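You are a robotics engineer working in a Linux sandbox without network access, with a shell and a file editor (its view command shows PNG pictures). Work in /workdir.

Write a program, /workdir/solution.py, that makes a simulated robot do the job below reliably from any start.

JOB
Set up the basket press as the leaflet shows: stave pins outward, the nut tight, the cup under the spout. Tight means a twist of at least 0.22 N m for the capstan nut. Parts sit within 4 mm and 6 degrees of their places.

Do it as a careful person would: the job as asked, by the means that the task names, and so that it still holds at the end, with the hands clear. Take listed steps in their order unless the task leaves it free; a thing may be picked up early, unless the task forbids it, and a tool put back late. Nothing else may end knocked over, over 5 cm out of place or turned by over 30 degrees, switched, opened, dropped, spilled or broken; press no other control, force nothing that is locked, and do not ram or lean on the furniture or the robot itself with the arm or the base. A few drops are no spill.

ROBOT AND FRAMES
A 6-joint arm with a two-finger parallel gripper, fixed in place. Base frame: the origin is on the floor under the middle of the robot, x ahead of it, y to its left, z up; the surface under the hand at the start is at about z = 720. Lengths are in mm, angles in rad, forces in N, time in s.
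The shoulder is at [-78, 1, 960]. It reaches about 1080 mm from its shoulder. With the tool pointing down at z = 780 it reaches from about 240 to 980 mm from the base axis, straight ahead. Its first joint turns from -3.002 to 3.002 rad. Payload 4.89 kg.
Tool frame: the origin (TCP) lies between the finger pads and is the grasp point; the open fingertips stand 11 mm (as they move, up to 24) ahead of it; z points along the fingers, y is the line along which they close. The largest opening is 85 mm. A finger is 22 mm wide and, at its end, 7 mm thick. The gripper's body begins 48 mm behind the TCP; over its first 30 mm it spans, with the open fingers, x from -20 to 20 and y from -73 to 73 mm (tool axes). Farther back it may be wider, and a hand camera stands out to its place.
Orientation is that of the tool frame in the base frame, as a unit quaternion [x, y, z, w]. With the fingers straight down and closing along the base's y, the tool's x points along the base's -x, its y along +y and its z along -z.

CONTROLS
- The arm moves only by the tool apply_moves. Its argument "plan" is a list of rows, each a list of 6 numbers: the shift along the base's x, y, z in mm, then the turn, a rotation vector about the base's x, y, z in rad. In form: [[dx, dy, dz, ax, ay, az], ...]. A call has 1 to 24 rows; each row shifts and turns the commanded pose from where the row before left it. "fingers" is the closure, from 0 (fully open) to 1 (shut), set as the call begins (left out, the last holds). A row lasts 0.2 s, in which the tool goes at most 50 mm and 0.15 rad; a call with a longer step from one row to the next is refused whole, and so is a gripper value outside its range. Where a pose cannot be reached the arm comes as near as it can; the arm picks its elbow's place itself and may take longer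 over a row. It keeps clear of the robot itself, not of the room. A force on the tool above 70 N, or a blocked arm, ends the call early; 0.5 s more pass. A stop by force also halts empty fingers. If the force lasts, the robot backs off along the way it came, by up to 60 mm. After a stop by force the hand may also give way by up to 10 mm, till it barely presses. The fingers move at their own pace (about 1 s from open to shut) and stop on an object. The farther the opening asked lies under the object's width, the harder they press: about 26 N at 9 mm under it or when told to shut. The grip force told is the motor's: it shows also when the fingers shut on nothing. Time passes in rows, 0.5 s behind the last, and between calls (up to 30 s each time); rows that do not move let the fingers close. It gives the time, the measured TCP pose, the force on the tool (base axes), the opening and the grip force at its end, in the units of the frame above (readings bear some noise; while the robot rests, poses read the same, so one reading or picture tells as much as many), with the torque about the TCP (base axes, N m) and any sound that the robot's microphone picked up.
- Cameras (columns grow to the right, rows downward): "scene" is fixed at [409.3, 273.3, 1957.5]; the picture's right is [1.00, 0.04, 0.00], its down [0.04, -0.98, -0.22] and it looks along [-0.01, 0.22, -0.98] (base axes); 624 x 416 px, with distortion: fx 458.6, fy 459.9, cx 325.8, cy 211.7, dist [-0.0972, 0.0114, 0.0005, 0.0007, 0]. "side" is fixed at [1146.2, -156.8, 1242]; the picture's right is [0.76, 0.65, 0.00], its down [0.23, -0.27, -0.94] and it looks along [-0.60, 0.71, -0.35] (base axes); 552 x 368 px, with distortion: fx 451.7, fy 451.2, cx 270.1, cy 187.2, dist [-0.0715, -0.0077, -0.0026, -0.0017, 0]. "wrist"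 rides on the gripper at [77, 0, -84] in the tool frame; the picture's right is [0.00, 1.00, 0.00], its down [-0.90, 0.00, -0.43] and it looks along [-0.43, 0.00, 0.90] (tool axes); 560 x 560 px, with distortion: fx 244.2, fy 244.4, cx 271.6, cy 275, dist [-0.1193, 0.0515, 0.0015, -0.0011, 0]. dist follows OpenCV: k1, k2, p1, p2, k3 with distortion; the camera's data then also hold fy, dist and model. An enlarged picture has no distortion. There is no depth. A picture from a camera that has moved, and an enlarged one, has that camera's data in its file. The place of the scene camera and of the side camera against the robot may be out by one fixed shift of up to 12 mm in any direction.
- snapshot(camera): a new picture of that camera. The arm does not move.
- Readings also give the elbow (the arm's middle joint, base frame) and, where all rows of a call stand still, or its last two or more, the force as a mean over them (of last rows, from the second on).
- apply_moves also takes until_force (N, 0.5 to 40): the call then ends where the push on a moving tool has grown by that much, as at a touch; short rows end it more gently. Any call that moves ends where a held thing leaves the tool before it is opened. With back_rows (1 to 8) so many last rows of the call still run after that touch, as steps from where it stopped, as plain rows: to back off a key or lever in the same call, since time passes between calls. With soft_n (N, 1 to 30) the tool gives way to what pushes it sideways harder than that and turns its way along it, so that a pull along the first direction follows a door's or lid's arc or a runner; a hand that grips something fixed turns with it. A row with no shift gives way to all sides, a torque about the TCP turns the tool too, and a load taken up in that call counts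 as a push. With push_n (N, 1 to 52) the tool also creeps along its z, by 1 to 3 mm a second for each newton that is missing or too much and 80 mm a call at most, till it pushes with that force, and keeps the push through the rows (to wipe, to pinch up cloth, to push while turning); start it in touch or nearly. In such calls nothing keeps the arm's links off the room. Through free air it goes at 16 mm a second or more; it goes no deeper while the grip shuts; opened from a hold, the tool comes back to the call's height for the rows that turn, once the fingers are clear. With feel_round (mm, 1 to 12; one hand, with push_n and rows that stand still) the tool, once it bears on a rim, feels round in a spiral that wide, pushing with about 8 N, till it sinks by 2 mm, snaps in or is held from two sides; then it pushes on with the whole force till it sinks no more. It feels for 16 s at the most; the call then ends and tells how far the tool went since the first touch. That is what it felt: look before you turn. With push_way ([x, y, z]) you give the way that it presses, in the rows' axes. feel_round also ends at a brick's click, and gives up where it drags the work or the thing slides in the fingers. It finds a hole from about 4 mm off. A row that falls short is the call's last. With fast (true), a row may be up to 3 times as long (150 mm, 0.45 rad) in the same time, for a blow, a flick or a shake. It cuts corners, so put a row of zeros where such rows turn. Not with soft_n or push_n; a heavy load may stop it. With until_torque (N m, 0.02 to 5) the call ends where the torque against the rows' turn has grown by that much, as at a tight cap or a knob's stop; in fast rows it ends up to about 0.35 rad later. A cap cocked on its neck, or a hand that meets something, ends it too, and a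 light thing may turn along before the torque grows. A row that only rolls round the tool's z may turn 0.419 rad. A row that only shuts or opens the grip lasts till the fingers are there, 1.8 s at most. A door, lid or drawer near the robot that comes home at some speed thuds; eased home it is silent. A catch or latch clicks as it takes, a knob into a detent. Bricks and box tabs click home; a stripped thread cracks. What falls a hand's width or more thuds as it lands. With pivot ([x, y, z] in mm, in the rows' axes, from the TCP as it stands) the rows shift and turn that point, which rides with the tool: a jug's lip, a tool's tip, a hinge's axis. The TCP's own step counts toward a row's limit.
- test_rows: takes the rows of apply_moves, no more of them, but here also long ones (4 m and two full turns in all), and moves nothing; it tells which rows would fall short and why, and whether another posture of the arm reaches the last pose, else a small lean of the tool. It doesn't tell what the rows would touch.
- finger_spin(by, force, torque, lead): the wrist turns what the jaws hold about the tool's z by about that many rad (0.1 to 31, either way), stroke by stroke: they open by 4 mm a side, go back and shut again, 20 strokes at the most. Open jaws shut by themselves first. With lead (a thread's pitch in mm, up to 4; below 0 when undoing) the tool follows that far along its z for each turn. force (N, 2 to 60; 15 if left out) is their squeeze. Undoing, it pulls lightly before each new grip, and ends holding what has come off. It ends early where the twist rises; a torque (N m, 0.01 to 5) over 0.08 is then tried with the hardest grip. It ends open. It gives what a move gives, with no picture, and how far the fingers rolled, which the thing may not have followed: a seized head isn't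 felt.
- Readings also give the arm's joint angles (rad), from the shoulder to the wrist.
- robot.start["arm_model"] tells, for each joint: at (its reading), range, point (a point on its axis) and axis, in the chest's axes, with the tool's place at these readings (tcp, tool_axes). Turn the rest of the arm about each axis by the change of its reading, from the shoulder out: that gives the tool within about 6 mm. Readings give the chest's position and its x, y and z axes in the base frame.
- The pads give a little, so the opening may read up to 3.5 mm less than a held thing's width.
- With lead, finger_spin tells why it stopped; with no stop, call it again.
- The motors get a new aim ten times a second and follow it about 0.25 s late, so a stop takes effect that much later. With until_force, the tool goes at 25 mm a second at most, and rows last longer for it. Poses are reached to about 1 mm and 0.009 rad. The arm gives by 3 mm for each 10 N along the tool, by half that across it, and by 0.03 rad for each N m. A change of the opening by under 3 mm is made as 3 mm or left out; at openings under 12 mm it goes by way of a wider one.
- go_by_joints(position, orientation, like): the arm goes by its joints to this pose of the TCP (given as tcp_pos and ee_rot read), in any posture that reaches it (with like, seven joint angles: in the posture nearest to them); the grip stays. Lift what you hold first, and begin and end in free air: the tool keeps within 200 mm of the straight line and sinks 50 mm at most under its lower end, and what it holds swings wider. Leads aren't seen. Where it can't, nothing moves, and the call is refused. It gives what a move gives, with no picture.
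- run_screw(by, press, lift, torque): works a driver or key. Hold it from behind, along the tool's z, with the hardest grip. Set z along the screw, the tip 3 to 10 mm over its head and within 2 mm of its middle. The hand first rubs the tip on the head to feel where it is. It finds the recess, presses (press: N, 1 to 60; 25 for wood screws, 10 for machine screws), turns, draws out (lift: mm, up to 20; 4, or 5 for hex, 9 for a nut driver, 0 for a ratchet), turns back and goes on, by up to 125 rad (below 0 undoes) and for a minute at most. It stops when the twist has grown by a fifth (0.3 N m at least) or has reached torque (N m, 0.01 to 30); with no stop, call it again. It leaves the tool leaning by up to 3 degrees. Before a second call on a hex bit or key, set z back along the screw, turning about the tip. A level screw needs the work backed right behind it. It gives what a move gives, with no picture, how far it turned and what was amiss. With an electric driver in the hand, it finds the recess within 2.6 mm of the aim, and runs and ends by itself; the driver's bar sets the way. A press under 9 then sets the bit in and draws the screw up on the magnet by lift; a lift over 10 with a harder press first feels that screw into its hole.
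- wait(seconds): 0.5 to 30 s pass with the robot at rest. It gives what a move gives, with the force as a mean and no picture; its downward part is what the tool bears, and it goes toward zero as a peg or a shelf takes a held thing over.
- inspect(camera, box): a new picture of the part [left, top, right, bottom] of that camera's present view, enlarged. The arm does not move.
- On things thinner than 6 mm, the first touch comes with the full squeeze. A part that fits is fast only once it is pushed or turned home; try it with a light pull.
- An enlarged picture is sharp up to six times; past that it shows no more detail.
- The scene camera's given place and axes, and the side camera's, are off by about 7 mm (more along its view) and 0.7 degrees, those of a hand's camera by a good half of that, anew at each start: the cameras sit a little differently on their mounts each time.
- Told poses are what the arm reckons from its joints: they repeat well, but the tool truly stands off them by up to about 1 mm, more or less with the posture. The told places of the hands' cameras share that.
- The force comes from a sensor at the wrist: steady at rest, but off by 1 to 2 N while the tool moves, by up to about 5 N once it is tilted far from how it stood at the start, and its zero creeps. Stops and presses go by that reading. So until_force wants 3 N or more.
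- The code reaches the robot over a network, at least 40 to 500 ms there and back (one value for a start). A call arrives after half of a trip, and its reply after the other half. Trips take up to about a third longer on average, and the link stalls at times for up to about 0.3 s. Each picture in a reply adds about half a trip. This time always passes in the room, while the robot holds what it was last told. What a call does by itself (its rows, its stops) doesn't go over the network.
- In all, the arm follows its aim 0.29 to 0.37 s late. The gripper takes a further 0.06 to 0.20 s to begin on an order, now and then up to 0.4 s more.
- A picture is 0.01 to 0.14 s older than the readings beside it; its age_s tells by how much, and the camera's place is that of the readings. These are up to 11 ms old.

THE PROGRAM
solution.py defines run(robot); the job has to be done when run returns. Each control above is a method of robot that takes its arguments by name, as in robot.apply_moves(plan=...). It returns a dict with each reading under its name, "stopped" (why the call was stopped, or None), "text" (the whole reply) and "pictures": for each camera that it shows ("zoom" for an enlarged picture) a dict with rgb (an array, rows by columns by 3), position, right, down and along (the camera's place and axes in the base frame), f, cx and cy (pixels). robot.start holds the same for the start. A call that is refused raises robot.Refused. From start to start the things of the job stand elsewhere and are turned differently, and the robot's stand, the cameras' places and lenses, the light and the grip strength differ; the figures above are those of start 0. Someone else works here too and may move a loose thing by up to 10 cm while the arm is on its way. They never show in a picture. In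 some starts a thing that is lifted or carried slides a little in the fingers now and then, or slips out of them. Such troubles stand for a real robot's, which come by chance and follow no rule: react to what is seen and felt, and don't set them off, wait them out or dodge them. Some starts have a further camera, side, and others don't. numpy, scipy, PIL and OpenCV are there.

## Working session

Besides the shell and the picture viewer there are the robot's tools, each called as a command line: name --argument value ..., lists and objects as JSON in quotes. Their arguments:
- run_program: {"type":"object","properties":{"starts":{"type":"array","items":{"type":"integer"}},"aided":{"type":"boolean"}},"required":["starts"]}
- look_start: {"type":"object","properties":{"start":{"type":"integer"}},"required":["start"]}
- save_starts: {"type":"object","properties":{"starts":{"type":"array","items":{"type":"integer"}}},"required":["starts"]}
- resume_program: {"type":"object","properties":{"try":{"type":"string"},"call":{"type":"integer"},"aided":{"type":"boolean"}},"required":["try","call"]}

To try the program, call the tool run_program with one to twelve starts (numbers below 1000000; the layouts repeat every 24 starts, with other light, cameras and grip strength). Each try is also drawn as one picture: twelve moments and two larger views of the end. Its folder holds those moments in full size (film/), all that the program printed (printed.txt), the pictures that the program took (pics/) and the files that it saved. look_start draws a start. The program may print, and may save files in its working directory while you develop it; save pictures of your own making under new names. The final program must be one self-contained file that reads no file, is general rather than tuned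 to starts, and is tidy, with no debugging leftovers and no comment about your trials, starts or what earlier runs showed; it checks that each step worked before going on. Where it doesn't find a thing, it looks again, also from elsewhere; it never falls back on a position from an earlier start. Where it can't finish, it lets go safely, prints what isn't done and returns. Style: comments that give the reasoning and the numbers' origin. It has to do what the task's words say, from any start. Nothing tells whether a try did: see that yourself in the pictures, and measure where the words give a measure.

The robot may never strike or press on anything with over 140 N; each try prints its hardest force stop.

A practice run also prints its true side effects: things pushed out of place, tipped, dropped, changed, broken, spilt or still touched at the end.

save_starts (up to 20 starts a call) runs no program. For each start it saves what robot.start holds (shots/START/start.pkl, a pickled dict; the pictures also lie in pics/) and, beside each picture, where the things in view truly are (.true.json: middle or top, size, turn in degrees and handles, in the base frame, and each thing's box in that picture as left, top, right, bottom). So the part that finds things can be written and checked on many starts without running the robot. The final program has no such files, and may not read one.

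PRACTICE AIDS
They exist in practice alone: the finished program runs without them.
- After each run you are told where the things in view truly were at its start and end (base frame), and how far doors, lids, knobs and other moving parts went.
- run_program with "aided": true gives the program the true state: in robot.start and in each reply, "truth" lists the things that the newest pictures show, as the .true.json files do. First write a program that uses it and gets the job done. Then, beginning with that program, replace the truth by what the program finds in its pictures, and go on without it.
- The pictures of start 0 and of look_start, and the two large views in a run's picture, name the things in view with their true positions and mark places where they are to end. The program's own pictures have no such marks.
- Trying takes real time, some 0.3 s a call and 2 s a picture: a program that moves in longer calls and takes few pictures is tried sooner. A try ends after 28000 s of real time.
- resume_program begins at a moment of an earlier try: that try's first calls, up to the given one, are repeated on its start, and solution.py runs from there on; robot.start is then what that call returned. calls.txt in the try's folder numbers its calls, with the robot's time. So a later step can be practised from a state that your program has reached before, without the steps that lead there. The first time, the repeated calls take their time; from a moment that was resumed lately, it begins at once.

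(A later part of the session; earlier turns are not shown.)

```bash
cd /workdir/dev; cat src/30_arm.py src/40_vision.py
```

```text
# --------------------------------------------------------------------------------------- arm
# Link lengths and joint ranges are those of robot.start["arm_model"], less a margin.
# The functions of a pose also take a list of poses.

SHOULDER = np.array([60.0, 0.0, 960.0])  # where the first axis meets the second
UPPER_ARM, FOREARM, SIDE_OFFSET, WRIST_LINK, TOOL_LENGTH = 425.0, 392.0, 134.0, 100.0, 242.0
LINK_RADIUS = 46.0  # of the forearm's end and of the wrist's housings, from the scene picture
ROLL_LIMIT = 2.97
DOWN = np.diag([-1.0, 1.0, -1.0])  # tool axes with the fingers straight down
STILL = [0.0] * 6


def tool_axes(yaw, tilt=0.0):
    """Fingers down, the camera looking towards yaw; tilt swings the fingertips that way too."""
    return turn(np.multiply.outer(yaw, UP)) @ turn([0, -tilt, 0]) @ DOWN


def wrist_of(tcp):
    """The wrist's middle, from the shoulder; the elbow's axis; the way of the wrist's middle link."""
    wrist = tcp[..., :3, 3] - TOOL_LENGTH * tcp[..., :3, 2] - SHOULDER
    base = np.arctan2(wrist[..., 1], wrist[..., 0]) - np.arcsin(np.minimum(1, SIDE_OFFSET / length(wrist[..., :2])))
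    side = np.stack([-np.sin(base), np.cos(base), 0 * base], -1)
    return wrist, side, unit(np.cross(tcp[..., :3, 2], side))


def joints(tcp):
    """First joint, elbow bend and tool roll at a pose. The bend is 0 beyond reach."""
    wrist, side, link = wrist_of(tcp)
    span = length(wrist - SIDE_OFFSET * side - WRIST_LINK * link)
    bend = np.arccos(np.clip((span ** 2 - UPPER_ARM ** 2 - FOREARM ** 2) / (2 * UPPER_ARM * FOREARM), -1, 1))
    # A nearly straight elbow moves badly, and so does a wrist close to the first axis.
    sound = (bend > 0.22) & (bend < 2.80) & (length(wrist[..., :2]) > SIDE_OFFSET + 90)
    roll = np.arctan2((link * tcp[..., :3, 1]).sum(-1), -(link * tcp[..., :3, 0]).sum(-1))
    return np.arctan2(-side[..., 0], side[..., 1]), bend * sound, roll


def links(tcp):
    """Points along the middles of the wrist's housings and of the forearm."""
    wrist, side, link = wrist_of(tcp)
    knee = wrist - WRIST_LINK * link
    end = knee - SIDE_OFFSET * side
    span = length(end)[..., None]
    cosine = np.clip((UPPER_ARM ** 2 + span ** 2 - FOREARM ** 2) / (2 * UPPER_ARM * span), -1, 1)
    elbow = UPPER_ARM / span * (cosine * end + np.sqrt(1 - cosine ** 2) * np.cross(end, side))
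    return SHOULDER + np.stack([*(knee + along * link for along in (-25, 10, 50)),
                                *(end + along * side for along in (-25, 5, 35, 65, 100)),
                                *(end + share * (elbow - end) for share in np.arange(0.1, 0.75, 0.1))], -2)


def reachable(tcp):
    base, bend, roll = joints(tcp)
    return (bend > 0) & (np.abs(roll) < ROLL_LIMIT) & (np.abs(base) < 2.8)


def bearing(point):
    return np.arctan2(point[..., 1] - SHOULDER[1], point[..., 0] - SHOULDER[0])


def within_reach(tcp):
    """The pose itself, or the nearest one in or out along its bearing that the arm reaches."""
    outward = turn(UP * bearing(tcp[:3, 3]))[:, 0]
    sign = -1 if length(tcp[:2, 3] - SHOULDER[:2]) > 550 else 1
    candidates = shifted(tcp, np.outer(sign * np.arange(0, 500, 5), outward))
    return candidates[np.argmax(joints(candidates)[1] > 0)]


def attitude(tcp, place):
    """The tool's lean (a rotation vector) and spin, both taken against the bearing of a place near
    it. Blending these four numbers swings the tool round the base without winding up the wrist."""
    axes = turn(-UP * bearing(place)) @ tcp[:3, :3]
    lean = unit(np.cross(-UP, axes[:, 2])) * lean_of(tcp)
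    base, _, roll = joints(tcp)
    near = wrap(base - bearing(place)) - roll
    return np.r_[lean, near + wrap(yaw_of(turn(-lean) @ axes @ DOWN) - near)]


def axes_at(places, attitudes):
    return turn(np.outer(bearing(places), UP)) @ turn(attitudes[:, :3]) @ tool_axes(attitudes[:, 3])


def line(start, end, step=45.0, swing=0.14):
    """Poses along the straight way, each within a row's limits (50 mm, 0.15 rad) of the last."""
    shift, rotation = end[:3, 3] - start[:3, 3], turn_between(start, end)
    count = max(1, int(np.ceil(max(length(shift) / step, length(rotation) / swing))))
    shares = np.arange(1, count + 1)[:, None] / count
    return list(pose(start[:3, 3] + shift * shares, turn(rotation * shares) @ start[:3, :3]))


def paced(poses, step=45.0, swing=0.135):
    """Of poses that lie close together, as few as keep each row within a step and a swing."""
    kept = [poses[0]]
    for now, following in zip(poses[1:], poses[2:]):
        if length(following[:3, 3] - kept[-1][:3, 3]) > step or length(turn_between(kept[-1], following)) > swing:
            kept += line(kept[-1], now, step, swing)
    return kept[1:] + line(kept[-1], poses[-1], step, swing)


def arc(start, end, height):
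    """Poses up to a height, round the base, and down to the end."""
    first, last = (np.r_[bearing(p[:3, 3]), length(p[:2, 3] - SHOULDER[:2]), max(p[2, 3], height), attitude(p, p[:3, 3])]
                   for p in (start, end))
    way = np.linspace(first, last, 120)
    places = np.c_[SHOULDER[:2] + way[:, 1:2] * np.c_[np.cos(way[:, 0]), np.sin(way[:, 0])], way[:, 2]]
    way = [within_reach(p) for p in pose(places, axes_at(places, way[:, 3:]))]
    return line(start, way[0]) + paced(way) + line(way[-1], end)


class Arm:
    """Sends paths to the robot and keeps its latest readings."""

    def __init__(self, robot):
        self.robot = robot
        self.note(robot.start)

    def note(self, reply):
        self.reply = reply
        self.tcp = pose(reply["tcp_pos"], Rotation.from_quat(reply["ee_rot"]).as_matrix())
        self.gap = reply["finger_gap"]
        self.force = np.array(reply.get("mean force", reply["force"]), float)
        self.torque = np.array(reply["torque"], float)
        return reply

    def rows(self, plan, gap=None, **options):
        """One call of apply_moves; returns why the arm stopped early, or None."""
        if gap is not None:
            options["fingers"] = float(np.clip(1 - gap / FULL_GAP, 0, 1))
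        return self.note(self.robot.apply_moves(plan=np.asarray(plan, float).tolist(), **options))["stopped"]

    def grasp(self, gap):
        self.rows([STILL] * 3, gap)

    def follow(self, poses, gap=None, **options):
        """Go through the poses; returns why the arm stopped early, or None."""
        poses = list(poses)
        while poses:
            poses = line(self.tcp, poses[0], 49.5, 0.149) + poses[1:]
            batch, poses = poses[:24], poses[24:]
            plan = [np.r_[b[:3, 3] - a[:3, 3], turn_between(a, b)] for a, b in zip([self.tcp] + batch, batch)]
            stopped, gap = self.rows(plan, gap, **options), None
            if stopped:
                return stopped
        return None

    def move(self, goal, step=45.0, gap=None, **options):
        return self.follow(line(self.tcp, goal, step), gap, **options)


# ------------------------------------------------------------------------------------ vision

def edge_field(rgb, floor=None):
    """Edges as a field of doubled angles, near length 1 on a clear edge whatever its contrast."""
    gx, gy = (cv2.Sobel(rgb, cv2.CV_32F, *order, scale=1 / 8) for order in ((1, 0), (0, 1)))
    xx, yy, xy = (gx * gx).sum(2), (gy * gy).sum(2), (gx * gy).sum(2)
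    floor = floor or max(16.0, 9 * float(np.median(xx + yy)))  # three times the noise, 4 levels at least
    return np.dstack([xx - yy, 2 * xy]) / (xx + yy + floor)[..., None]


def doubled_angle(normals):
    return np.c_[normals[:, 0] ** 2 - normals[:, 1] ** 2, 2 * normals[:, 0] * normals[:, 1]]


class View:
    """One picture with its camera. mount corrects the camera's told pose, in its own axes;
    blue is the table's colour as this camera sees it."""

    def __init__(self, picture, mount=None, tcp=None, gap=FULL_GAP, blue=(0, 0)):
        left, _, right = np.linalg.svd(np.c_[picture["right"], picture["down"], picture["along"]])
        self.told = pose(picture["position"], left @ right)
        self.mount = np.eye(4) if mount is None else mount
        self.tcp, self.gap, self.blue = tcp, gap, blue
        self.focal = np.array([picture["f"], picture.get("fy", picture["f"])])
        self.centre = np.array([picture["cx"], picture["cy"]])
        self.distortion = np.array(picture.get("dist", np.zeros(5)), float)
        self.raw = np.asarray(picture["rgb"])
        self.size = np.array(self.raw.shape[1::-1])

    def rgb(self):
        return cv2.GaussianBlur(np.float32(self.raw), (0, 0), 0.8)

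    def tinted(self, blue):
        self.blue = blue
        self.__dict__.pop("hue", None)
        return self

    @property
    def camera(self):
        return self.told @ self.mount

    @property
    def eye(self):
        return self.camera[:3, 3]

    def project(self, points):
        seen = carry(inverse(self.camera), points)
        flat = seen[..., :2] / np.maximum(seen[..., 2:], 1e-3)
        if self.distortion.any():
            k1, k2, p1, p2, _ = self.distortion
            x, y = np.clip(flat[..., 0], -1.6, 1.6), np.clip(flat[..., 1], -1.6, 1.6)
            r2 = x * x + y * y
            gain = 1 + k1 * r2 + k2 * r2 * r2
            flat = np.stack([x * gain + 2 * p1 * x * y + p2 * (r2 + 2 * x * x),
                             y * gain + p1 * (r2 + 2 * y * y) + 2 * p2 * x * y], -1)
        return flat * self.focal + self.centre

    def inside(self, pixels, margin=2):
        return ((pixels >= margin) & (pixels < self.size - 1 - margin)).all(-1)

    def scale(self, point):
        """Pixels for each mm at a point."""
        return self.focal[0] / max(carry(inverse(self.camera), point)[2], 30.0)

    @staticmethod
    def read(image, pixels):
        """Values of an image between its pixels; 0 outside it."""
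        grid = np.clip(pixels, -9, 9999).astype(np.float32)
        values = cv2.remap(image, np.atleast_2d(grid[..., 0]), np.atleast_2d(grid[..., 1]), cv2.INTER_LINEAR)
        return values.reshape(pixels.shape[:-1] + image.shape[2:])

    def grain(self):
        return edge_field(self.rgb)

    def hue(self):
        """The two colour measures of TINTS for each pixel."""
        return np.log(self.rgb + 4) @ np.float32([[1, 1], [0, -2], [-1, 1]]) - np.float32(self.blue)

    def hand_triangles(self):
        if self.tcp is None:
            return np.zeros((0, 3, 3))
        return carry(self.tcp, hand_at(round(self.gap)).triangles)


def occluders(view, middle, radius, others):
    """Triangles of the hand, and of those other things that may stand before a ball."""
    sight = middle - view.eye
    found = [view.hand_triangles]
    for shape, frame in others:
        to_other = carry(frame, shape.middle) - view.eye
        share = np.clip(to_other @ sight / (sight @ sight), 0, 1)
        if length(to_other - share * sight) < shape.radius + radius * share:
            found.append(carry(frame, shape.triangles))
    return np.concatenate(found)


class Outline:
    """The edge points of a shape that a view shows: its contour, and its creases."""

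    def __init__(self, view, shape, frame, others=()):
        eye = carry(inverse(frame), view.eye)
        facing = (shape.beside * (eye - shape.edge)[:, None]).sum(2) > 0
        contour = facing[:, 0] != facing[:, 1]
        keep = np.flatnonzero(contour | (facing.all(1) & shape.crease))
        keep = keep[view.inside(view.project(carry(frame, shape.edge[keep])))]
        lifted = shape.edge[keep] + 0.15 * shape.beside[keep].sum(1)  # off the surface, which would hide itself
        clear = ~hidden(lifted, eye, shape.triangles)
        keep, lifted = keep[clear], lifted[clear]
        screen = occluders(view, carry(frame, shape.middle), shape.radius, others)
        keep = keep[~hidden(carry(frame, lifted), view.eye, screen)]
        self.view, self.points, self.tangents, self.contour = view, shape.edge[keep], shape.tangent[keep], contour[keep]
        self.found = self.normals = self.weights = None

    def pixels(self, frame):
        """The points in the picture, and the unit normals of their edges there."""
        pixels = self.view.project(carry(frame, self.points))
        along = unit(self.view.project(carry(frame, self.points + 0.5 * self.tangents)) - pixels)
        return pixels, np.c_[-along[:, 1], along[:, 0]]

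    def match(self, frame, window):
        """Seek each point's edge within a window (pixels) along its normal."""
        pixels, normals = self.pixels(frame)
        steps = np.arange(-window - 1, window + 1.01, 0.5)
        ladder = pixels[:, None] + normals[:, None] * steps[:, None]
        sideways = normals[:, None, ::-1] * (1.5, -1.5)
        profile = sum(View.read(self.view.rgb, ladder + k * sideways) for k in (-1, 0, 1)) / 3
        slope, steps = length(profile[:, 2:] - profile[:, :-2]), steps[2:-2]
        before, here, after = slope[:, :-2], slope[:, 1:-1], slope[:, 2:]
        peaks = np.where((here >= before) & (here >= after), here, 0)
        best = np.arange(len(pixels)), np.argmax(np.sqrt(peaks) * np.exp(-0.5 * (steps / (0.8 * window)) ** 2), 1)
        between = (before[best] - after[best]) / np.minimum(before[best] - 2 * here[best] + after[best], -1e-6)
        self.found = pixels + normals * (steps[best[1]] + 0.25 * np.clip(between, -1, 1))[:, None]
        self.normals = normals
        # A step of 20 levels a pixel is a sure edge. Creases are rounded, so they count for less.
        self.weights = (np.minimum(peaks[best], 20) / 20 * (peaks[best] > 3) * np.where(self.contour, 1.0, 0.6)
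                        * self.view.inside(pixels, window + 2))

    def misfit(self, frame):
        return ((self.view.project(carry(frame, self.points)) - self.found) * self.normals).sum(1)

    def support(self, frame):
        """For each point, about 1 where the picture has an edge of its direction, else about 0."""
        pixels, normals = self.pixels(frame)
        return (View.read(self.view.grain, pixels) * doubled_angle(normals)).sum(1)


def solve(misfit, weights, spread, tolerance, start=None):
    """Robust Gauss-Newton. spread is how far each unknown is likely to lie from 0; a misfit
    well over the tolerance (pixels) is taken for a wrong edge."""
    values = np.zeros(len(spread)) if start is None else start
    base = misfit(values)
    slopes = np.array([(misfit(values + 1e-4 * e) - base) / 1e-4 for e in np.eye(len(values))]).T
    prior, change = 1 / np.asarray(spread) ** 2, np.zeros(len(values))
    for _ in range(8):
        trust = weights ** 2 / (1 + ((base + slopes @ change) / tolerance) ** 2)
        change = -np.linalg.solve(slopes.T @ (slopes * trust[:, None]) + np.diag(prior),
                                  slopes.T @ (trust * base) + prior * values)
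    return values + change


def nudged(frame, values, basis):
    """A pose shifted by values[:3] and turned by values[3:], along and about the axes of basis."""
    return basis @ pose(values[:3], turn(values[3:])) @ inverse(basis) @ frame


STANDING = (20, 20, 1e-4, 1e-6, 1e-6, 0.3)  # a thing that rests at a known height: x, y and yaw are free
FREE = (20, 20, 20, 0.3, 0.3, 0.3)


def refine(shape, frame, views, others=(), spread=STANDING, reach=2.5, basis=None):
    """Pull a pose, good to about reach (mm), onto the pictures' edges."""
    basis = pose(carry(frame, shape.middle)) if basis is None else basis
    values, now = np.zeros(6), frame
    for share in (1.0, 0.7, 0.45, 0.3, 0.0):
        if share in (1.0, 0.45):
            outlines = [o for o in (Outline(view, shape, now, others) for view in views) if len(o.points) > 5]
        if not outlines:
            break
        windows = [max(2.0, round(share * reach * o.view.scale(carry(now, shape.middle)))) for o in outlines]
        for outline, window in zip(outlines, windows):
            outline.match(now, window)
        values = solve(lambda v: np.concatenate([o.misfit(nudged(frame, v, basis)) for o in outlines]),
                       np.concatenate([o.weights for o in outlines]), spread, max(windows) / 4, values)
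        now = nudged(frame, values, basis)
    return now


def sweep(shape, frame, views, span, step, turns=(0.0,), others=(), basis=None):
    """Try shifts within +-span and the given turns, in the x-y plane of basis (else a level one).
    Returns the pose whose edges fit best."""
    middle = carry(frame, shape.middle)
    basis = pose(middle) if basis is None else basis
    steps = np.arange(-span, span + 1e-6, step)
    shifts = np.array([(x, y, 0) for x in steps for y in steps]) @ basis[:3, :3].T
    fields = [cv2.GaussianBlur(view.grain, (0, 0), max(0.6, 0.45 * step * view.scale(middle))) for view in views]
    best, best_score = frame, -np.inf
    for angle in turns:
        turned = nudged(frame, (0, 0, 0, 0, 0, angle), basis)
        scores, count = np.zeros(len(shifts)), 1
        for view, field in zip(views, fields):
            outline = Outline(view, shape, turned, others)
            if len(outline.points) > 5:
                thin = slice(None, None, len(outline.points) // 250 + 1)
                normals = outline.pixels(turned)[1][thin]
                pixels = view.project(carry(turned, outline.points[thin]) + shifts[:, None])
                scores += (View.read(field, pixels) * doubled_angle(normals)).sum((1, 2))
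                count += len(normals)
        if scores.max() / count > best_score:
            best, best_score = shifted(turned, shifts[scores.argmax()]), scores.max() / count
    return best


def edge_support(shape, frame, views, others=()):
    """Mean support of a shape's contour in the views, and the number of points it rests on."""
    values = [np.zeros(0)]
    for view in views:
        outline = Outline(view, shape, frame, others)
        if len(outline.points):
            values.append(outline.support(frame)[outline.contour])
    values = np.concatenate(values)
    return (values.mean() if len(values) else 0.0), len(values)


def tint_match(hue, kind):
    """Near 1 for colours within a kind's range, near 0 well outside it."""
    first, second, first_width, second_width = TINTS.get(kind, (0, 0, np.inf, np.inf))
    off = ((hue[..., 0] - first) / first_width) ** 2 + ((hue[..., 1] - second) / second_width) ** 2
    return 1 / (1 + off * off * off)


def tint_support(kind, shape, frame, views, others=()):
    """How much of a shape's visible surface has the colour of that kind."""
    values = [np.zeros(1)]
    thin = slice(None, None, len(shape.face) // 300 + 1)
    for view in views:
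        eye = carry(inverse(frame), view.eye)
        points = (shape.face + 0.2 * shape.normal)[thin][(unit(eye - shape.face) * shape.normal).sum(1)[thin] > 0.2]
        points = carry(frame, points[~hidden(points, eye, shape.triangles)])
        points = points[view.inside(view.project(points))]
        points = points[~hidden(points, view.eye, occluders(view, carry(frame, shape.middle), shape.radius, others))]
        if len(points):
            values.append(tint_match(View.read(view.hue, view.project(points)), kind))
    return np.concatenate(values).mean()


def spot_tray(view):
    """The red tray round its grey floor: returns the middle and how red the ring is."""
    logs = np.log(view.rgb + 3)
    # This measure ignores a warm or cool light. The tray has 0.4 to 0.8; tiles and woods have under 0.2.
    red = np.clip((logs @ (1, -2, 1) - 0.2) / 0.2, 0, 1).astype(np.float32)
    step = 3.0
    grid = np.stack(np.meshgrid(np.arange(-600, 1200, step), np.arange(-1100, 1100, step), [TABLE + 85.0]), -1)[:, :, 0]
    flat = View.read(red, view.project(grid))
    radius = step * length(np.stack(np.meshgrid(np.arange(-42, 43), np.arange(-42, 43)), -1))
    ring, rest = (radius > 64) & (radius < 95), (radius < 58) | ((radius > 105) & (radius < 125))
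    score = cv2.filter2D(flat, -1, (ring / ring.sum() - rest / rest.sum()).astype(np.float32))
    best = np.unravel_index(score.argmax(), score.shape)
    return grid[best] * (1, 1, 0) + TABLE * UP, float(score[best])


def calibrate(views, frames):
    """Solve for the camera's mount and the press's pose together. frames holds the press as each
    view alone shows it; they disagree by the mount's error, which turns with the tool."""
    press = level(*np.mean([f[:2, 3] for f in frames], 0), TABLE, yaw_of(frames[0]))
    outlines = [Outline(view, PRESS, frame) for view, frame in zip(views, frames)]
    spread = (20, 20, 0.05, 1e-6, 1e-6, 0.1) + (6,) * 3 + (0.01,) * 3

    def misfit(values):
        for view in views:
            view.mount = pose(values[6:9], turn(values[9:]))
        return np.concatenate([o.misfit(nudged(press, values[:6], press)) for o in outlines])

    values = np.zeros(12)
    for tolerance in (20.0, 3.0, 1.0, 0.6, 0.5):
        if tolerance != 3.0:
            for outline, frame in zip(outlines, frames):
                outline.match(frame, 3.0)
        values = solve(misfit, np.concatenate([o.weights for o in outlines]), spread, tolerance, values)
        error = np.abs(misfit(values))[np.concatenate([o.weights for o in outlines]) > 0.3]
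        frames = [nudged(press, values[:6], press)] * len(views)
    return frames[0], views[0].mount, float(np.median(error))
```

```bash
cd /workdir/dev; cat src/45_find.py src/47_hunt.py
```

```text
class TopView:
    """Several views laid on one level grid. Only at its true height does an edge fall on the same
    cells in all of them, so a shape is sought by its upper edges, each in the slice of its height."""

    STEP = 2.0

    def __init__(self, views, frame, bounds):
        self.views, self.frame = views, frame
        xs, ys = np.arange(*bounds[:2], self.STEP), np.arange(*bounds[2:], self.STEP)
        self.grid = np.stack(np.meshgrid(xs, ys, [0.0]), -1)[:, :, 0]
        self.weights = [self._weight(view) for view in views]
        self.slices = {}

    @staticmethod
    def _weight(view):
        """Steep rays count most, as they pass the fewest other things; the hand's pixels count nothing."""
        pixels = np.stack(np.meshgrid(*map(np.arange, view.size)), -1)
        rays = np.dstack([(pixels - view.centre) / view.focal, np.ones(pixels.shape[:2])]) @ view.camera[:3, :3].T
        slant = length(rays[..., :2]) / np.maximum(-rays[..., 2], 1e-3)
        weight = np.float32(np.exp(-(slant / 0.8) ** 2) * view.inside(pixels, 4))
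        for triangle in view.hand_triangles[((view.hand_triangles - view.eye) @ view.camera[:3, 2] > 10).all(1)]:
            cv2.fillConvexPoly(weight, np.int32(view.project(triangle)), 0)
        return weight

    def _warp(self, view, image, z):
        """An image of a view (enlarged, so without distortion) as it falls on the grid at a height."""
        cells = inverse(view.camera) @ self.frame @ pose(self.grid[0, 0] + UP * z, np.eye(3) * self.STEP)
        lens = np.array([[view.focal[0], 0, view.centre[0]], [0, view.focal[1], view.centre[1]], [0, 0, 1]])
        return cv2.warpPerspective(image, lens @ cells[:3, [0, 1, 3]], self.grid.shape[1::-1],
                                   flags=cv2.INTER_LINEAR | cv2.WARP_INVERSE_MAP)

    def edges(self, z):
        if z not in self.slices:
            total, shares = np.zeros((2,) + self.grid.shape[:2], np.float32), 0.1
            for view, weight in zip(self.views, self.weights):
                share = self._warp(view, weight, z)
                if share.any():
                    x, y, w, h = cv2.boundingRect(np.uint8(share > 0))
                    part = np.s_[y:y + h, x:x + w]
                    field = edge_field(self._warp(view, view.rgb, z)[part], 40.0)
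                    total[:, part[0], part[1]] += field.transpose(2, 0, 1) * share[part]
                    shares = shares + share
            self.slices[z] = [cv2.GaussianBlur(half / shares, (0, 0), 0.7) for half in total]
        return self.slices[z]

    def tints(self, kind, heights):
        """For each height, how well the views agree on the kind's colour in each cell."""
        sums = np.zeros((len(heights),) + self.grid.shape[:2] + (2,), np.float32)
        for view, weight in zip(self.views, self.weights):
            image = np.dstack([weight * tint_match(view.hue, kind), weight])
            sums += [self._warp(view, image, z) for z in heights]
        return {z: [total[..., 0] / (total[..., 1] + 0.1)] for z, total in zip(heights, sums)}

    def _gather(self, images, points, factors):
        """Sum over the points of images[height], shifted by each point's place and weighted."""
        total = np.zeros(self.grid.shape[:2], np.float32)
        rows, columns = total.shape
        for (x, y, z), factor in zip(points, np.float32(factors)):
            i, j = round(y / self.STEP), round(x / self.STEP)
            if abs(i) < rows and abs(j) < columns:
                for image, weight in zip(images[round(z)], factor):
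                    total[max(0, -i):rows - max(0, i), max(0, -j):columns - max(0, j)] += (
                        weight * image[max(0, i):rows + min(0, i), max(0, j):columns + min(0, j)])
        return total / len(points)

    def candidates(self, kind, rest, yaws, count):
        """The likeliest poses of a kind that lies in a resting pose, best first."""
        shape, up = SHAPES[kind], rest[2, :3]
        facing = shape.beside @ up > 0.05
        keep = ((facing[:, 0] != facing[:, 1]) | (facing.all(1) & shape.crease)) & (np.abs(shape.tangent @ up) < 0.7)
        keep &= carry(rest, shape.edge)[:, 2] < 110  # higher edges leave the pictures
        keep[keep] = ~hidden(shape.edge[keep] + 0.15 * shape.beside[keep].sum(1), 3000 * up + 1, shape.triangles)
        keep = np.flatnonzero(keep)[::keep.sum() // 90 + 1]
        edges, tangents = carry(rest, shape.edge[keep]), shape.tangent[keep] @ rest[:3, :3].T
        across = np.arctan2(tangents[:, 0], -tangents[:, 1])
        # Whatever lies on the surface, or within it, shows the kind's colour from all sides.
        inner = carry(rest, shape.face - 1.0 * shape.normal)
        inner = inner[inner[:, 2] < 110]
        inner = inner[np.argsort(-inner[:, 2])[:max(30, len(inner) // 3)]]
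        inner = inner[::len(inner) // 30 + 1]
        for points in (edges, inner):
            points[:, 2] = 6 * np.round(points[:, 2] / 6)  # a slice for each 6 mm of height
        fields = {z: self.edges(z) for z in set(edges[:, 2])}
        tints = self.tints(kind, list(set(inner[:, 2])))
        best, best_yaw = np.zeros((2,) + self.grid.shape[:2], np.float32)
        for yaw in yaws:
            doubled = np.c_[np.cos(2 * (across + yaw)), np.sin(2 * (across + yaw))]
            score = self._gather(fields, carry(level(yaw=yaw), edges), doubled)
            score *= self._gather(tints, carry(level(yaw=yaw), inner), np.ones((len(inner), 1))) + 0.1
            best_yaw[score > best] = yaw
            best = np.maximum(best, score)
        found = []
        for _ in range(count):
            cell = np.unravel_index(best.argmax(), best.shape)
            found.append((float(best[cell]), self.frame @ level(*self.grid[cell], best_yaw[cell]) @ rest))
            best[length(self.grid - self.grid[cell]) < 22] = 0
        return found


def likeness(kind, frame, views, others=()):
    """From 0 to 1: a thing truly there scores 0.5 or more, by its edges and its colour."""
    edges, count = edge_support(SHAPES[kind], frame, views, others)
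    if count < 12:
        return 0.0
    return edges * min(1.0, 0.3 + tint_support(kind, SHAPES[kind], frame, views, others))


def pin_evidence(frame, views, others):
    """Above 0 where a stave's pin shows, below 0 where it should and doesn't, 0 where it is hidden."""
    screen = [*others, (STAVE_BODY, frame)]
    edges, count = edge_support(PIN, frame, views, screen)
    return (edges + tint_support("pin", PIN, frame, views, screen) - 0.25) * count / (count + 30)  # wood scores under 0.25


def on_lugs(frame, views, others, span):
    """A hoop's pose, turned by what its lugs alone tell; the ring's many edges say nothing of that."""
    return sweep(LUGS, frame, views, 0, 1.5, np.arange(-span, span + 1, 1.0) * DEG, others, frame)


def fit(kind, frame, views, others=(), span=4.0, turns=(0.0,)):
    """A resting thing's pose near a guess, and how like the thing the pictures are there."""
    shape = SHAPES[kind]
    middle = carry(frame, shape.middle)
    views = sorted((v for v in views if v.inside(v.project(middle), 10)), key=lambda v: length(v.eye - middle))[:5]
    frame = refine(shape, sweep(shape, frame, views, span, 1.0 if span < 9 else 2.0, turns, others), views, others)
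    if kind == "stave" and tilt_of(frame) < 5 * DEG:
        frame = max((frame, frame @ level(yaw=np.pi)), key=lambda f: pin_evidence(f, views, others))
    if kind == "hoop" and tilt_of(frame) < 5 * DEG:
        frame = on_lugs(frame, views, others, 15 if len(views) == 1 else 90)
    frame = refine(shape, frame, views, others, reach=1.5)
    return frame, likeness(kind, frame, views, others)


# How far a part is likely to be off in the pads' frame, whose z is the closing line:
SIDEWAYS = (1e-4, 1e-4, 0.7, 0.004, 0.004, 1e-6)  # with the play of the fingers
TAKEN = (0.7, 0.7, 0.3, 0.004, 0.004, 1e-6)  # as they close on it
SLID = (1.0, 1.0, 0.3, 0.004, 0.004, 0.015)  # from where a slide was found to end


def slid(shape, frame, view, pads, others):
    """A held part's pose after a slide along the pads, or None if the picture shows no slide."""
    basis = pads @ level(yaw=np.arctan2(-pads[2, 1], -pads[2, 0]))  # its x points down
    outline = Outline(view, shape, frame, others)
    if len(outline.points) < 30:
        return None
    # The camera lies in the plane of the pads, so only the edges across that plane tell a slide.
    points, (pixels, normals) = carry(frame, outline.points), outline.pixels(frame)
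    telling = np.hypot(*(((view.project(points + way) - pixels) * normals).sum(1) for way in basis[:3, :2].T))
    keep = np.flatnonzero(telling > 0.25 * telling.max())
    keep = keep[::len(keep) // 150 + 1]
    points, doubled = points[keep], doubled_angle(normals[keep])
    field = cv2.GaussianBlur(view.grain, (0, 0), 0.8)
    shifts = np.array([(x, y, 0) for x in np.arange(-4, 16, 0.5) for y in np.arange(-3, 3.1, 0.5)])
    # A part sinks, and swings as far as its weight hangs to one side; anything else needs more proof.
    lever = abs(carry(inverse(basis) @ frame, shape.middle)[1])
    swing = np.clip(4 + lever / 2, 4, 40) * DEG
    doubt = 0.04 * np.abs(shifts[:, 1]) + 0.002 * shifts[:, 0] + 0.04 * np.maximum(0, -shifts[:, 0])
    step = 0.7 / length(points - basis[:3, 3]).max()
    angles = step * np.arange(-round(swing / step), round(swing / step) + 1)
    scores = np.array([(View.read(field, view.project(
        carry(nudged(np.eye(4), (0, 0, 0, 0, 0, angle), basis), points) + (shifts @ basis[:3, :3].T)[:, None]))
        * doubled).sum(2).mean(1) - doubt - 0.15 * abs(angle) / swing for angle in angles])
    angle, shift = np.unravel_index(scores.argmax(), scores.shape)
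    unmoved = scores[np.abs(angles) < 1.5 * step][:, length(shifts) < 0.8].max()
    if scores.max() < unmoved + 0.08:
        return None
    return refine(shape, nudged(frame, (*shifts[shift], 0, 0, angles[angle]), basis), [view], others, SLID, 0.8, basis)


class Eyes:
    """The wrist camera."""

    def __init__(self, arm):
        self.arm = arm
        self.lens = arm.robot.start["pictures"]["wrist"]
        self.mount, self.blue = np.eye(4), (0, 0)

    def look(self, points, margin=10.0):
        """An enlarged picture that holds the points, with a margin (mm) round them."""
        camera = self.arm.tcp @ CAMERA
        right, down, along, position = camera[:3].T
        whole = View(dict(self.lens, position=position, right=right, down=down, along=along), self.mount)
        points = np.atleast_2d(points)
        pixels = np.clip(whole.project(points), 0, whole.size)
        low, high = pixels.min(0), pixels.max(0)
        # Six times is the greatest enlargement that adds detail.
        half = (high - low).max() / 2 + margin * whole.scale(points.mean(0))
        half = np.clip(half, whole.size.min() / 12, whole.size.min() / 2 - 1)
        middle = np.clip((low + high) / 2, half, whole.size - 1 - half)
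        corners = [int(v) for v in (*(middle - half), *(middle + half))]
        picture = self.arm.robot.inspect(camera="wrist", box=corners)["pictures"]["zoom"]
        return View(picture, self.mount, self.arm.tcp, self.arm.gap, self.blue)

    def look_at(self, shape, frame, margin=10.0):
        return self.look(carry(frame, shape.hull), margin)


class Hunt:
    """Seeks a part that may lie anyhow. Many poses are drawn where the pictures show its colour
    and nothing known accounts for it; each then climbs towards a better fit, and the best stay."""

    SHRINK = 2  # the pictures are read at half their size, about 1.2 mm a pixel

    def __init__(self, kind, views, solids, seed=0):
        self.kind, self.shape, self.views = kind, SHAPES[kind], views
        self.chance = np.random.default_rng(seed)
        self.depths, self.colours = zip(*(self._evidence(view, solids) for view in views))
        self.grains = [self._strange_edges(view, solids, depth) for view, depth in zip(views, self.depths)]

    def _evidence(self, view, solids):
        """How far each pixel sees before it meets something known, and what it says for the kind:
        from -1 for another colour to 1 for its own colour where that is not to be expected."""
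        size = view.size // self.SHRINK
        match = cv2.resize(tint_match(view.hue, self.kind), size, interpolation=cv2.INTER_AREA)
        expected = cv2.resize(tint_match(view.hue, "table"), size, interpolation=cv2.INTER_AREA)
        depth = np.full_like(match, 1e4)
        clouds = [carry(frame, shape.cloud) for shape, frame in solids] + [carry(view.tcp, hand_at(round(view.gap)).skin)]
        for points in clouds:
            ranges = carry(inverse(view.camera), points)[:, 2]
            pixels = np.int32(view.project(points) / self.SHRINK)
            keep = (ranges > 20) & ((pixels >= 0) & (pixels < size)).all(1)
            if keep.any():
                own = np.full_like(depth, 1e4)
                np.minimum.at(own, (pixels[keep, 1], pixels[keep, 0]), ranges[keep])
                spot = np.ones((2 * int(view.focal[0] / self.SHRINK * 3 / np.median(ranges[keep]) + 0.5) + 1,) * 2)
                own = cv2.erode(own, spot)
                # A known thing's colour is judged from its pixels some way round.
                shown = np.float32(own < depth)
                usual = cv2.blur(match * shown, (75, 75)) / (cv2.blur(shown, (75, 75)) + 1e-6)
                expected, depth = np.where(shown > 0, np.minimum(1, 1.5 * usual), expected), np.minimum(depth, own)
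        return depth, (match * (2 - expected) - 1) * (self.kind in TINTS)

    def _strange_edges(self, view, solids, depth):
        """A view's edges, less those of the known things."""
        strange = np.ones(view.grain.shape[:2], np.float32)
        for shape, frame in solids:
            outline = Outline(view, shape, frame)
            if len(outline.points):
                seen = carry(inverse(view.camera) @ frame, outline.points)
                shown = seen[:, 2] < View.read(depth, view.project(carry(frame, outline.points)) / self.SHRINK) + 15
                ends = outline.points[shown, None] + outline.tangents[shown, None] * [[-2.5], [2.5]]
                cv2.polylines(strange, list(np.int32(view.project(carry(frame, ends)).round())), False, 0, 3)
        return cv2.resize(view.grain * strange[..., None], depth.shape[::-1], interpolation=cv2.INTER_AREA)

    def _maps(self, blur):
        return [np.dstack([depth, cv2.GaussianBlur(colour, (0, 0), blur / 2), blur ** 0.7 * cv2.GaussianBlur(grain, (0, 0), blur)])
                for depth, colour, grain in zip(self.depths, self.colours, self.grains)]

    def _read(self, view, image, seen):
        """An image's values at points in the camera's frame; 0 where something known hides them."""
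        pixels = (seen[..., :2] / seen[..., 2:] * np.float32(view.focal) + np.float32(view.centre - 0.5)) / self.SHRINK
        values = View.read(image, pixels)
        return values[..., 1:] * (seen[..., 2:] < values[..., :1] - 1)

    def score(self, frames, maps, count):
        """How well each pose fits, judged by a count of the points on its faces and edges."""
        if len(frames) > 30000:
            return np.concatenate([self.score(half, maps, count) for half in np.array_split(frames, 2)])
        shape = self.shape
        faces = self.chance.permutation(len(shape.face))[:count]
        edges = self.chance.permutation(np.flatnonzero(shape.crease))[:count]
        face, normal, edge, tangent, beside = (np.float32(v) for v in (
            shape.face[faces], shape.normal[faces], shape.edge[edges], shape.tangent[edges], shape.beside[edges]))
        area, lines = np.zeros((2, len(frames)))
        for view, image in zip(self.views, maps):
            to_camera = np.float32(inverse(view.camera) @ frames)
            axes, place = to_camera[:, :3, :3].swapaxes(1, 2), to_camera[:, None, :3, 3]
            sight = -unit(np.float32(shape.middle) + (axes * place).sum(2))  # towards the camera, in the part's frame
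            area += (self._read(view, image, face @ axes + place)[..., 0] * np.maximum(0, sight @ normal.T)).mean(1)
            seen, along = edge @ axes + place, tangent @ axes
            x, y = (along[..., k] - seen[..., k] / seen[..., 2] * along[..., 2] for k in (0, 1))
            values = self._read(view, image, seen)
            support = (values[..., 1] * (y * y - x * x) - values[..., 2] * 2 * x * y) / (np.hypot(x, y) + 0.05)
            lines += (support * (np.maximum(sight @ beside[:, 0].T, sight @ beside[:, 1].T) > 0)).mean(1)
        return (2 * area + lines) / len(maps)

    def _on_table(self, frames):
        return shifted(frames, np.outer(np.maximum(0, TABLE - (frames[:, 2, :3] @ self.shape.hull.T).min(1) - frames[:, 2, 3]), UP))

    def draw(self, point, reach, count):
        """Poses that have a point of an edge where the views agree on an edge and on the colour."""
        steps = np.arange(-reach, reach, 3.0)
        cells = np.stack(np.meshgrid(point[0] + steps, point[1] + steps, TABLE + np.arange(6, SPINDLE_TOP, 4.0)), -1)
        cells, votes = cells.reshape(len(steps), -1, 3), 0
        for view, image in zip(self.views, self._maps(1.0)):
            values = self._read(view, image, np.float32(carry(inverse(view.camera), cells)))
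            votes += np.minimum(values[..., 0] + 0.6, 1) * np.minimum(length(values[..., 1:]) + 0.1, 0.6)
        odds = np.float64(np.maximum(votes.ravel(), 0)) ** 5 + 1e-9
        cells = cells.reshape(-1, 3)[self.chance.choice(len(odds), count, p=odds / odds.sum())]
        # A third are turned anyhow, a third as they would rest on the table, a third stand nearly upright.
        axes = Rotation.random(count, self.chance).as_matrix()
        spins = turn(np.outer(self.chance.uniform(0, 2 * np.pi, count // 3), UP))
        axes[1::3] = spins @ self.chance.choice([facing_down(way) for way in [-Z, *RESTS[self.kind]]], count // 3)
        axes[2::3] = spins @ turn(self.chance.normal(0, 0.2, (count // 3, 3)))
        edges = self.chance.choice(self.shape.edge[self.shape.crease], count)
        return self._on_table(pose(cells - (axes @ edges[..., None])[..., 0], axes))

    def best(self, point, reach):
        """The few poses that fit best within a reach of a point."""
        frames, middle = self.draw(point, reach, 30000 * round(1 + (self.shape.radius / 60) ** 3)), self.shape.middle
        for keep, stride, blur, count in ((1500, 9, 4, 24), (500, 6, 3, 32), (200, 4, 2.2, 40), (80, 2.5, 1.5, 60), (30, 1.5, 1, 90)):
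            maps = self._maps(blur)
            frames = frames[np.argsort(-self.score(frames, maps, count))]
            frames = self.distinct(frames, stride)[:keep]
            for _ in range(3):
                tries = 6 + 600 // keep
                jumps = self.chance.normal(0, stride / 2, (2, tries, len(frames), 3)) * (np.arange(tries) > 0)[:, None, None]
                axes = frames[:, :3, :3] @ turn((jumps[0] / self.shape.arms).reshape(-1, 3)).reshape(tries, -1, 3, 3)
                tried = self._on_table(pose(carry(frames, [middle])[:, 0] + jumps[1] - axes @ middle, axes).reshape(-1, 4, 4))
                scores = self.score(tried, maps, count).reshape(tries, -1)
                frames = tried.reshape(tries, -1, 4, 4)[scores.argmax(0), np.arange(len(frames))]
        return self.distinct(frames[np.argsort(-scores.max(0))], 8.0)[:3]

    def distinct(self, frames, apart):
        """Of poses that fill much the same space, the first."""
        spread = frames[:, :3, :3] @ np.diag(self.shape.face.std(0)) @ frames[:, :3, :3].swapaxes(1, 2)
        marks = np.c_[carry(frames, [self.shape.middle])[:, 0], spread[:, [0, 1, 2, 0, 0, 1], [0, 1, 2, 1, 2, 2]]]
        return frames[np.sort(np.unique(np.round(marks / apart), axis=0, return_index=True)[1])]


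def flip(axis, height, angle=np.pi):
    return level(z=height) @ pose(axes=turn(axis * angle)) @ level(z=-height)


# Turns that leave a part's bulk much where it was; only its small features tell them apart.
FLIPS = {"stave": [flip(X, 49), flip(Y, 49), flip(Z, 49)], "plate": [flip(Y, 6)], "block": [flip(X, 15.1, np.pi / 2)],
         "disc": [flip(X, 3.5)], "nut": [flip(X, 17), flip(X, 13.5), flip(X, 17, np.pi / 2), flip(X, 17, -np.pi / 2)],
         "cup": [flip(X, 21)]}


def sunk(shape, frame, solids):
    """How deep a shape lies in the table or in other solids."""
    points = carry(frame, shape.edge)
    depth = TABLE - points[:, 2].min()
    for other, place in solids:
        if length(carry(place, other.middle) - carry(frame, shape.middle)) < other.radius + shape.radius:
            local = carry(inverse(place), points)
            apart, nearest = KDTree(other.face).query(local, 3)
            under = ((other.face[nearest] - local[:, None]) * other.normal[nearest]).sum(2).min(1)
            depth = max(depth, np.sort(np.where(under > apart[:, 0] - 2.5, under, 0))[-3])
    return depth


def seek(kind, views, solids, point, reach, seed):
    """The likeliest pose of a part that may lie anyhow, and its likeness."""
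    shape, found = SHAPES[kind], []
    for guess in Hunt(kind, views, solids, seed).best(point, reach):
        for frame in [guess] + [guess @ change for change in FLIPS.get(kind, [])]:
            frame = refine(shape, frame, views, solids, FREE, 3.5)
            if kind == "hoop":
                frame = on_lugs(frame, views, solids, 90)
            frame = refine(shape, frame, views, solids, FREE, 2.0)
            score = likeness(kind, frame, views, solids) - 0.06 * max(0, sunk(shape, frame, solids) - 1)
            found.append((score + (0.5 * pin_evidence(frame, views, solids) if kind == "stave" else 0), score, frame))
    _, score, frame = max(found, key=lambda entry: entry[0])
    if kind in ("bag", "hoop", "block") and tilt_of(frame) > np.pi / 2:  # these are the same either way up
        frame = frame @ flip(Y, shape.middle[2])
    if tilt_of(frame) < 3 * DEG and abs(frame[2, 3] - TABLE) < 3:
        frame = refine(shape, level(*frame[:2, 3], TABLE, yaw_of(frame)), views, solids)
    return frame, score
```

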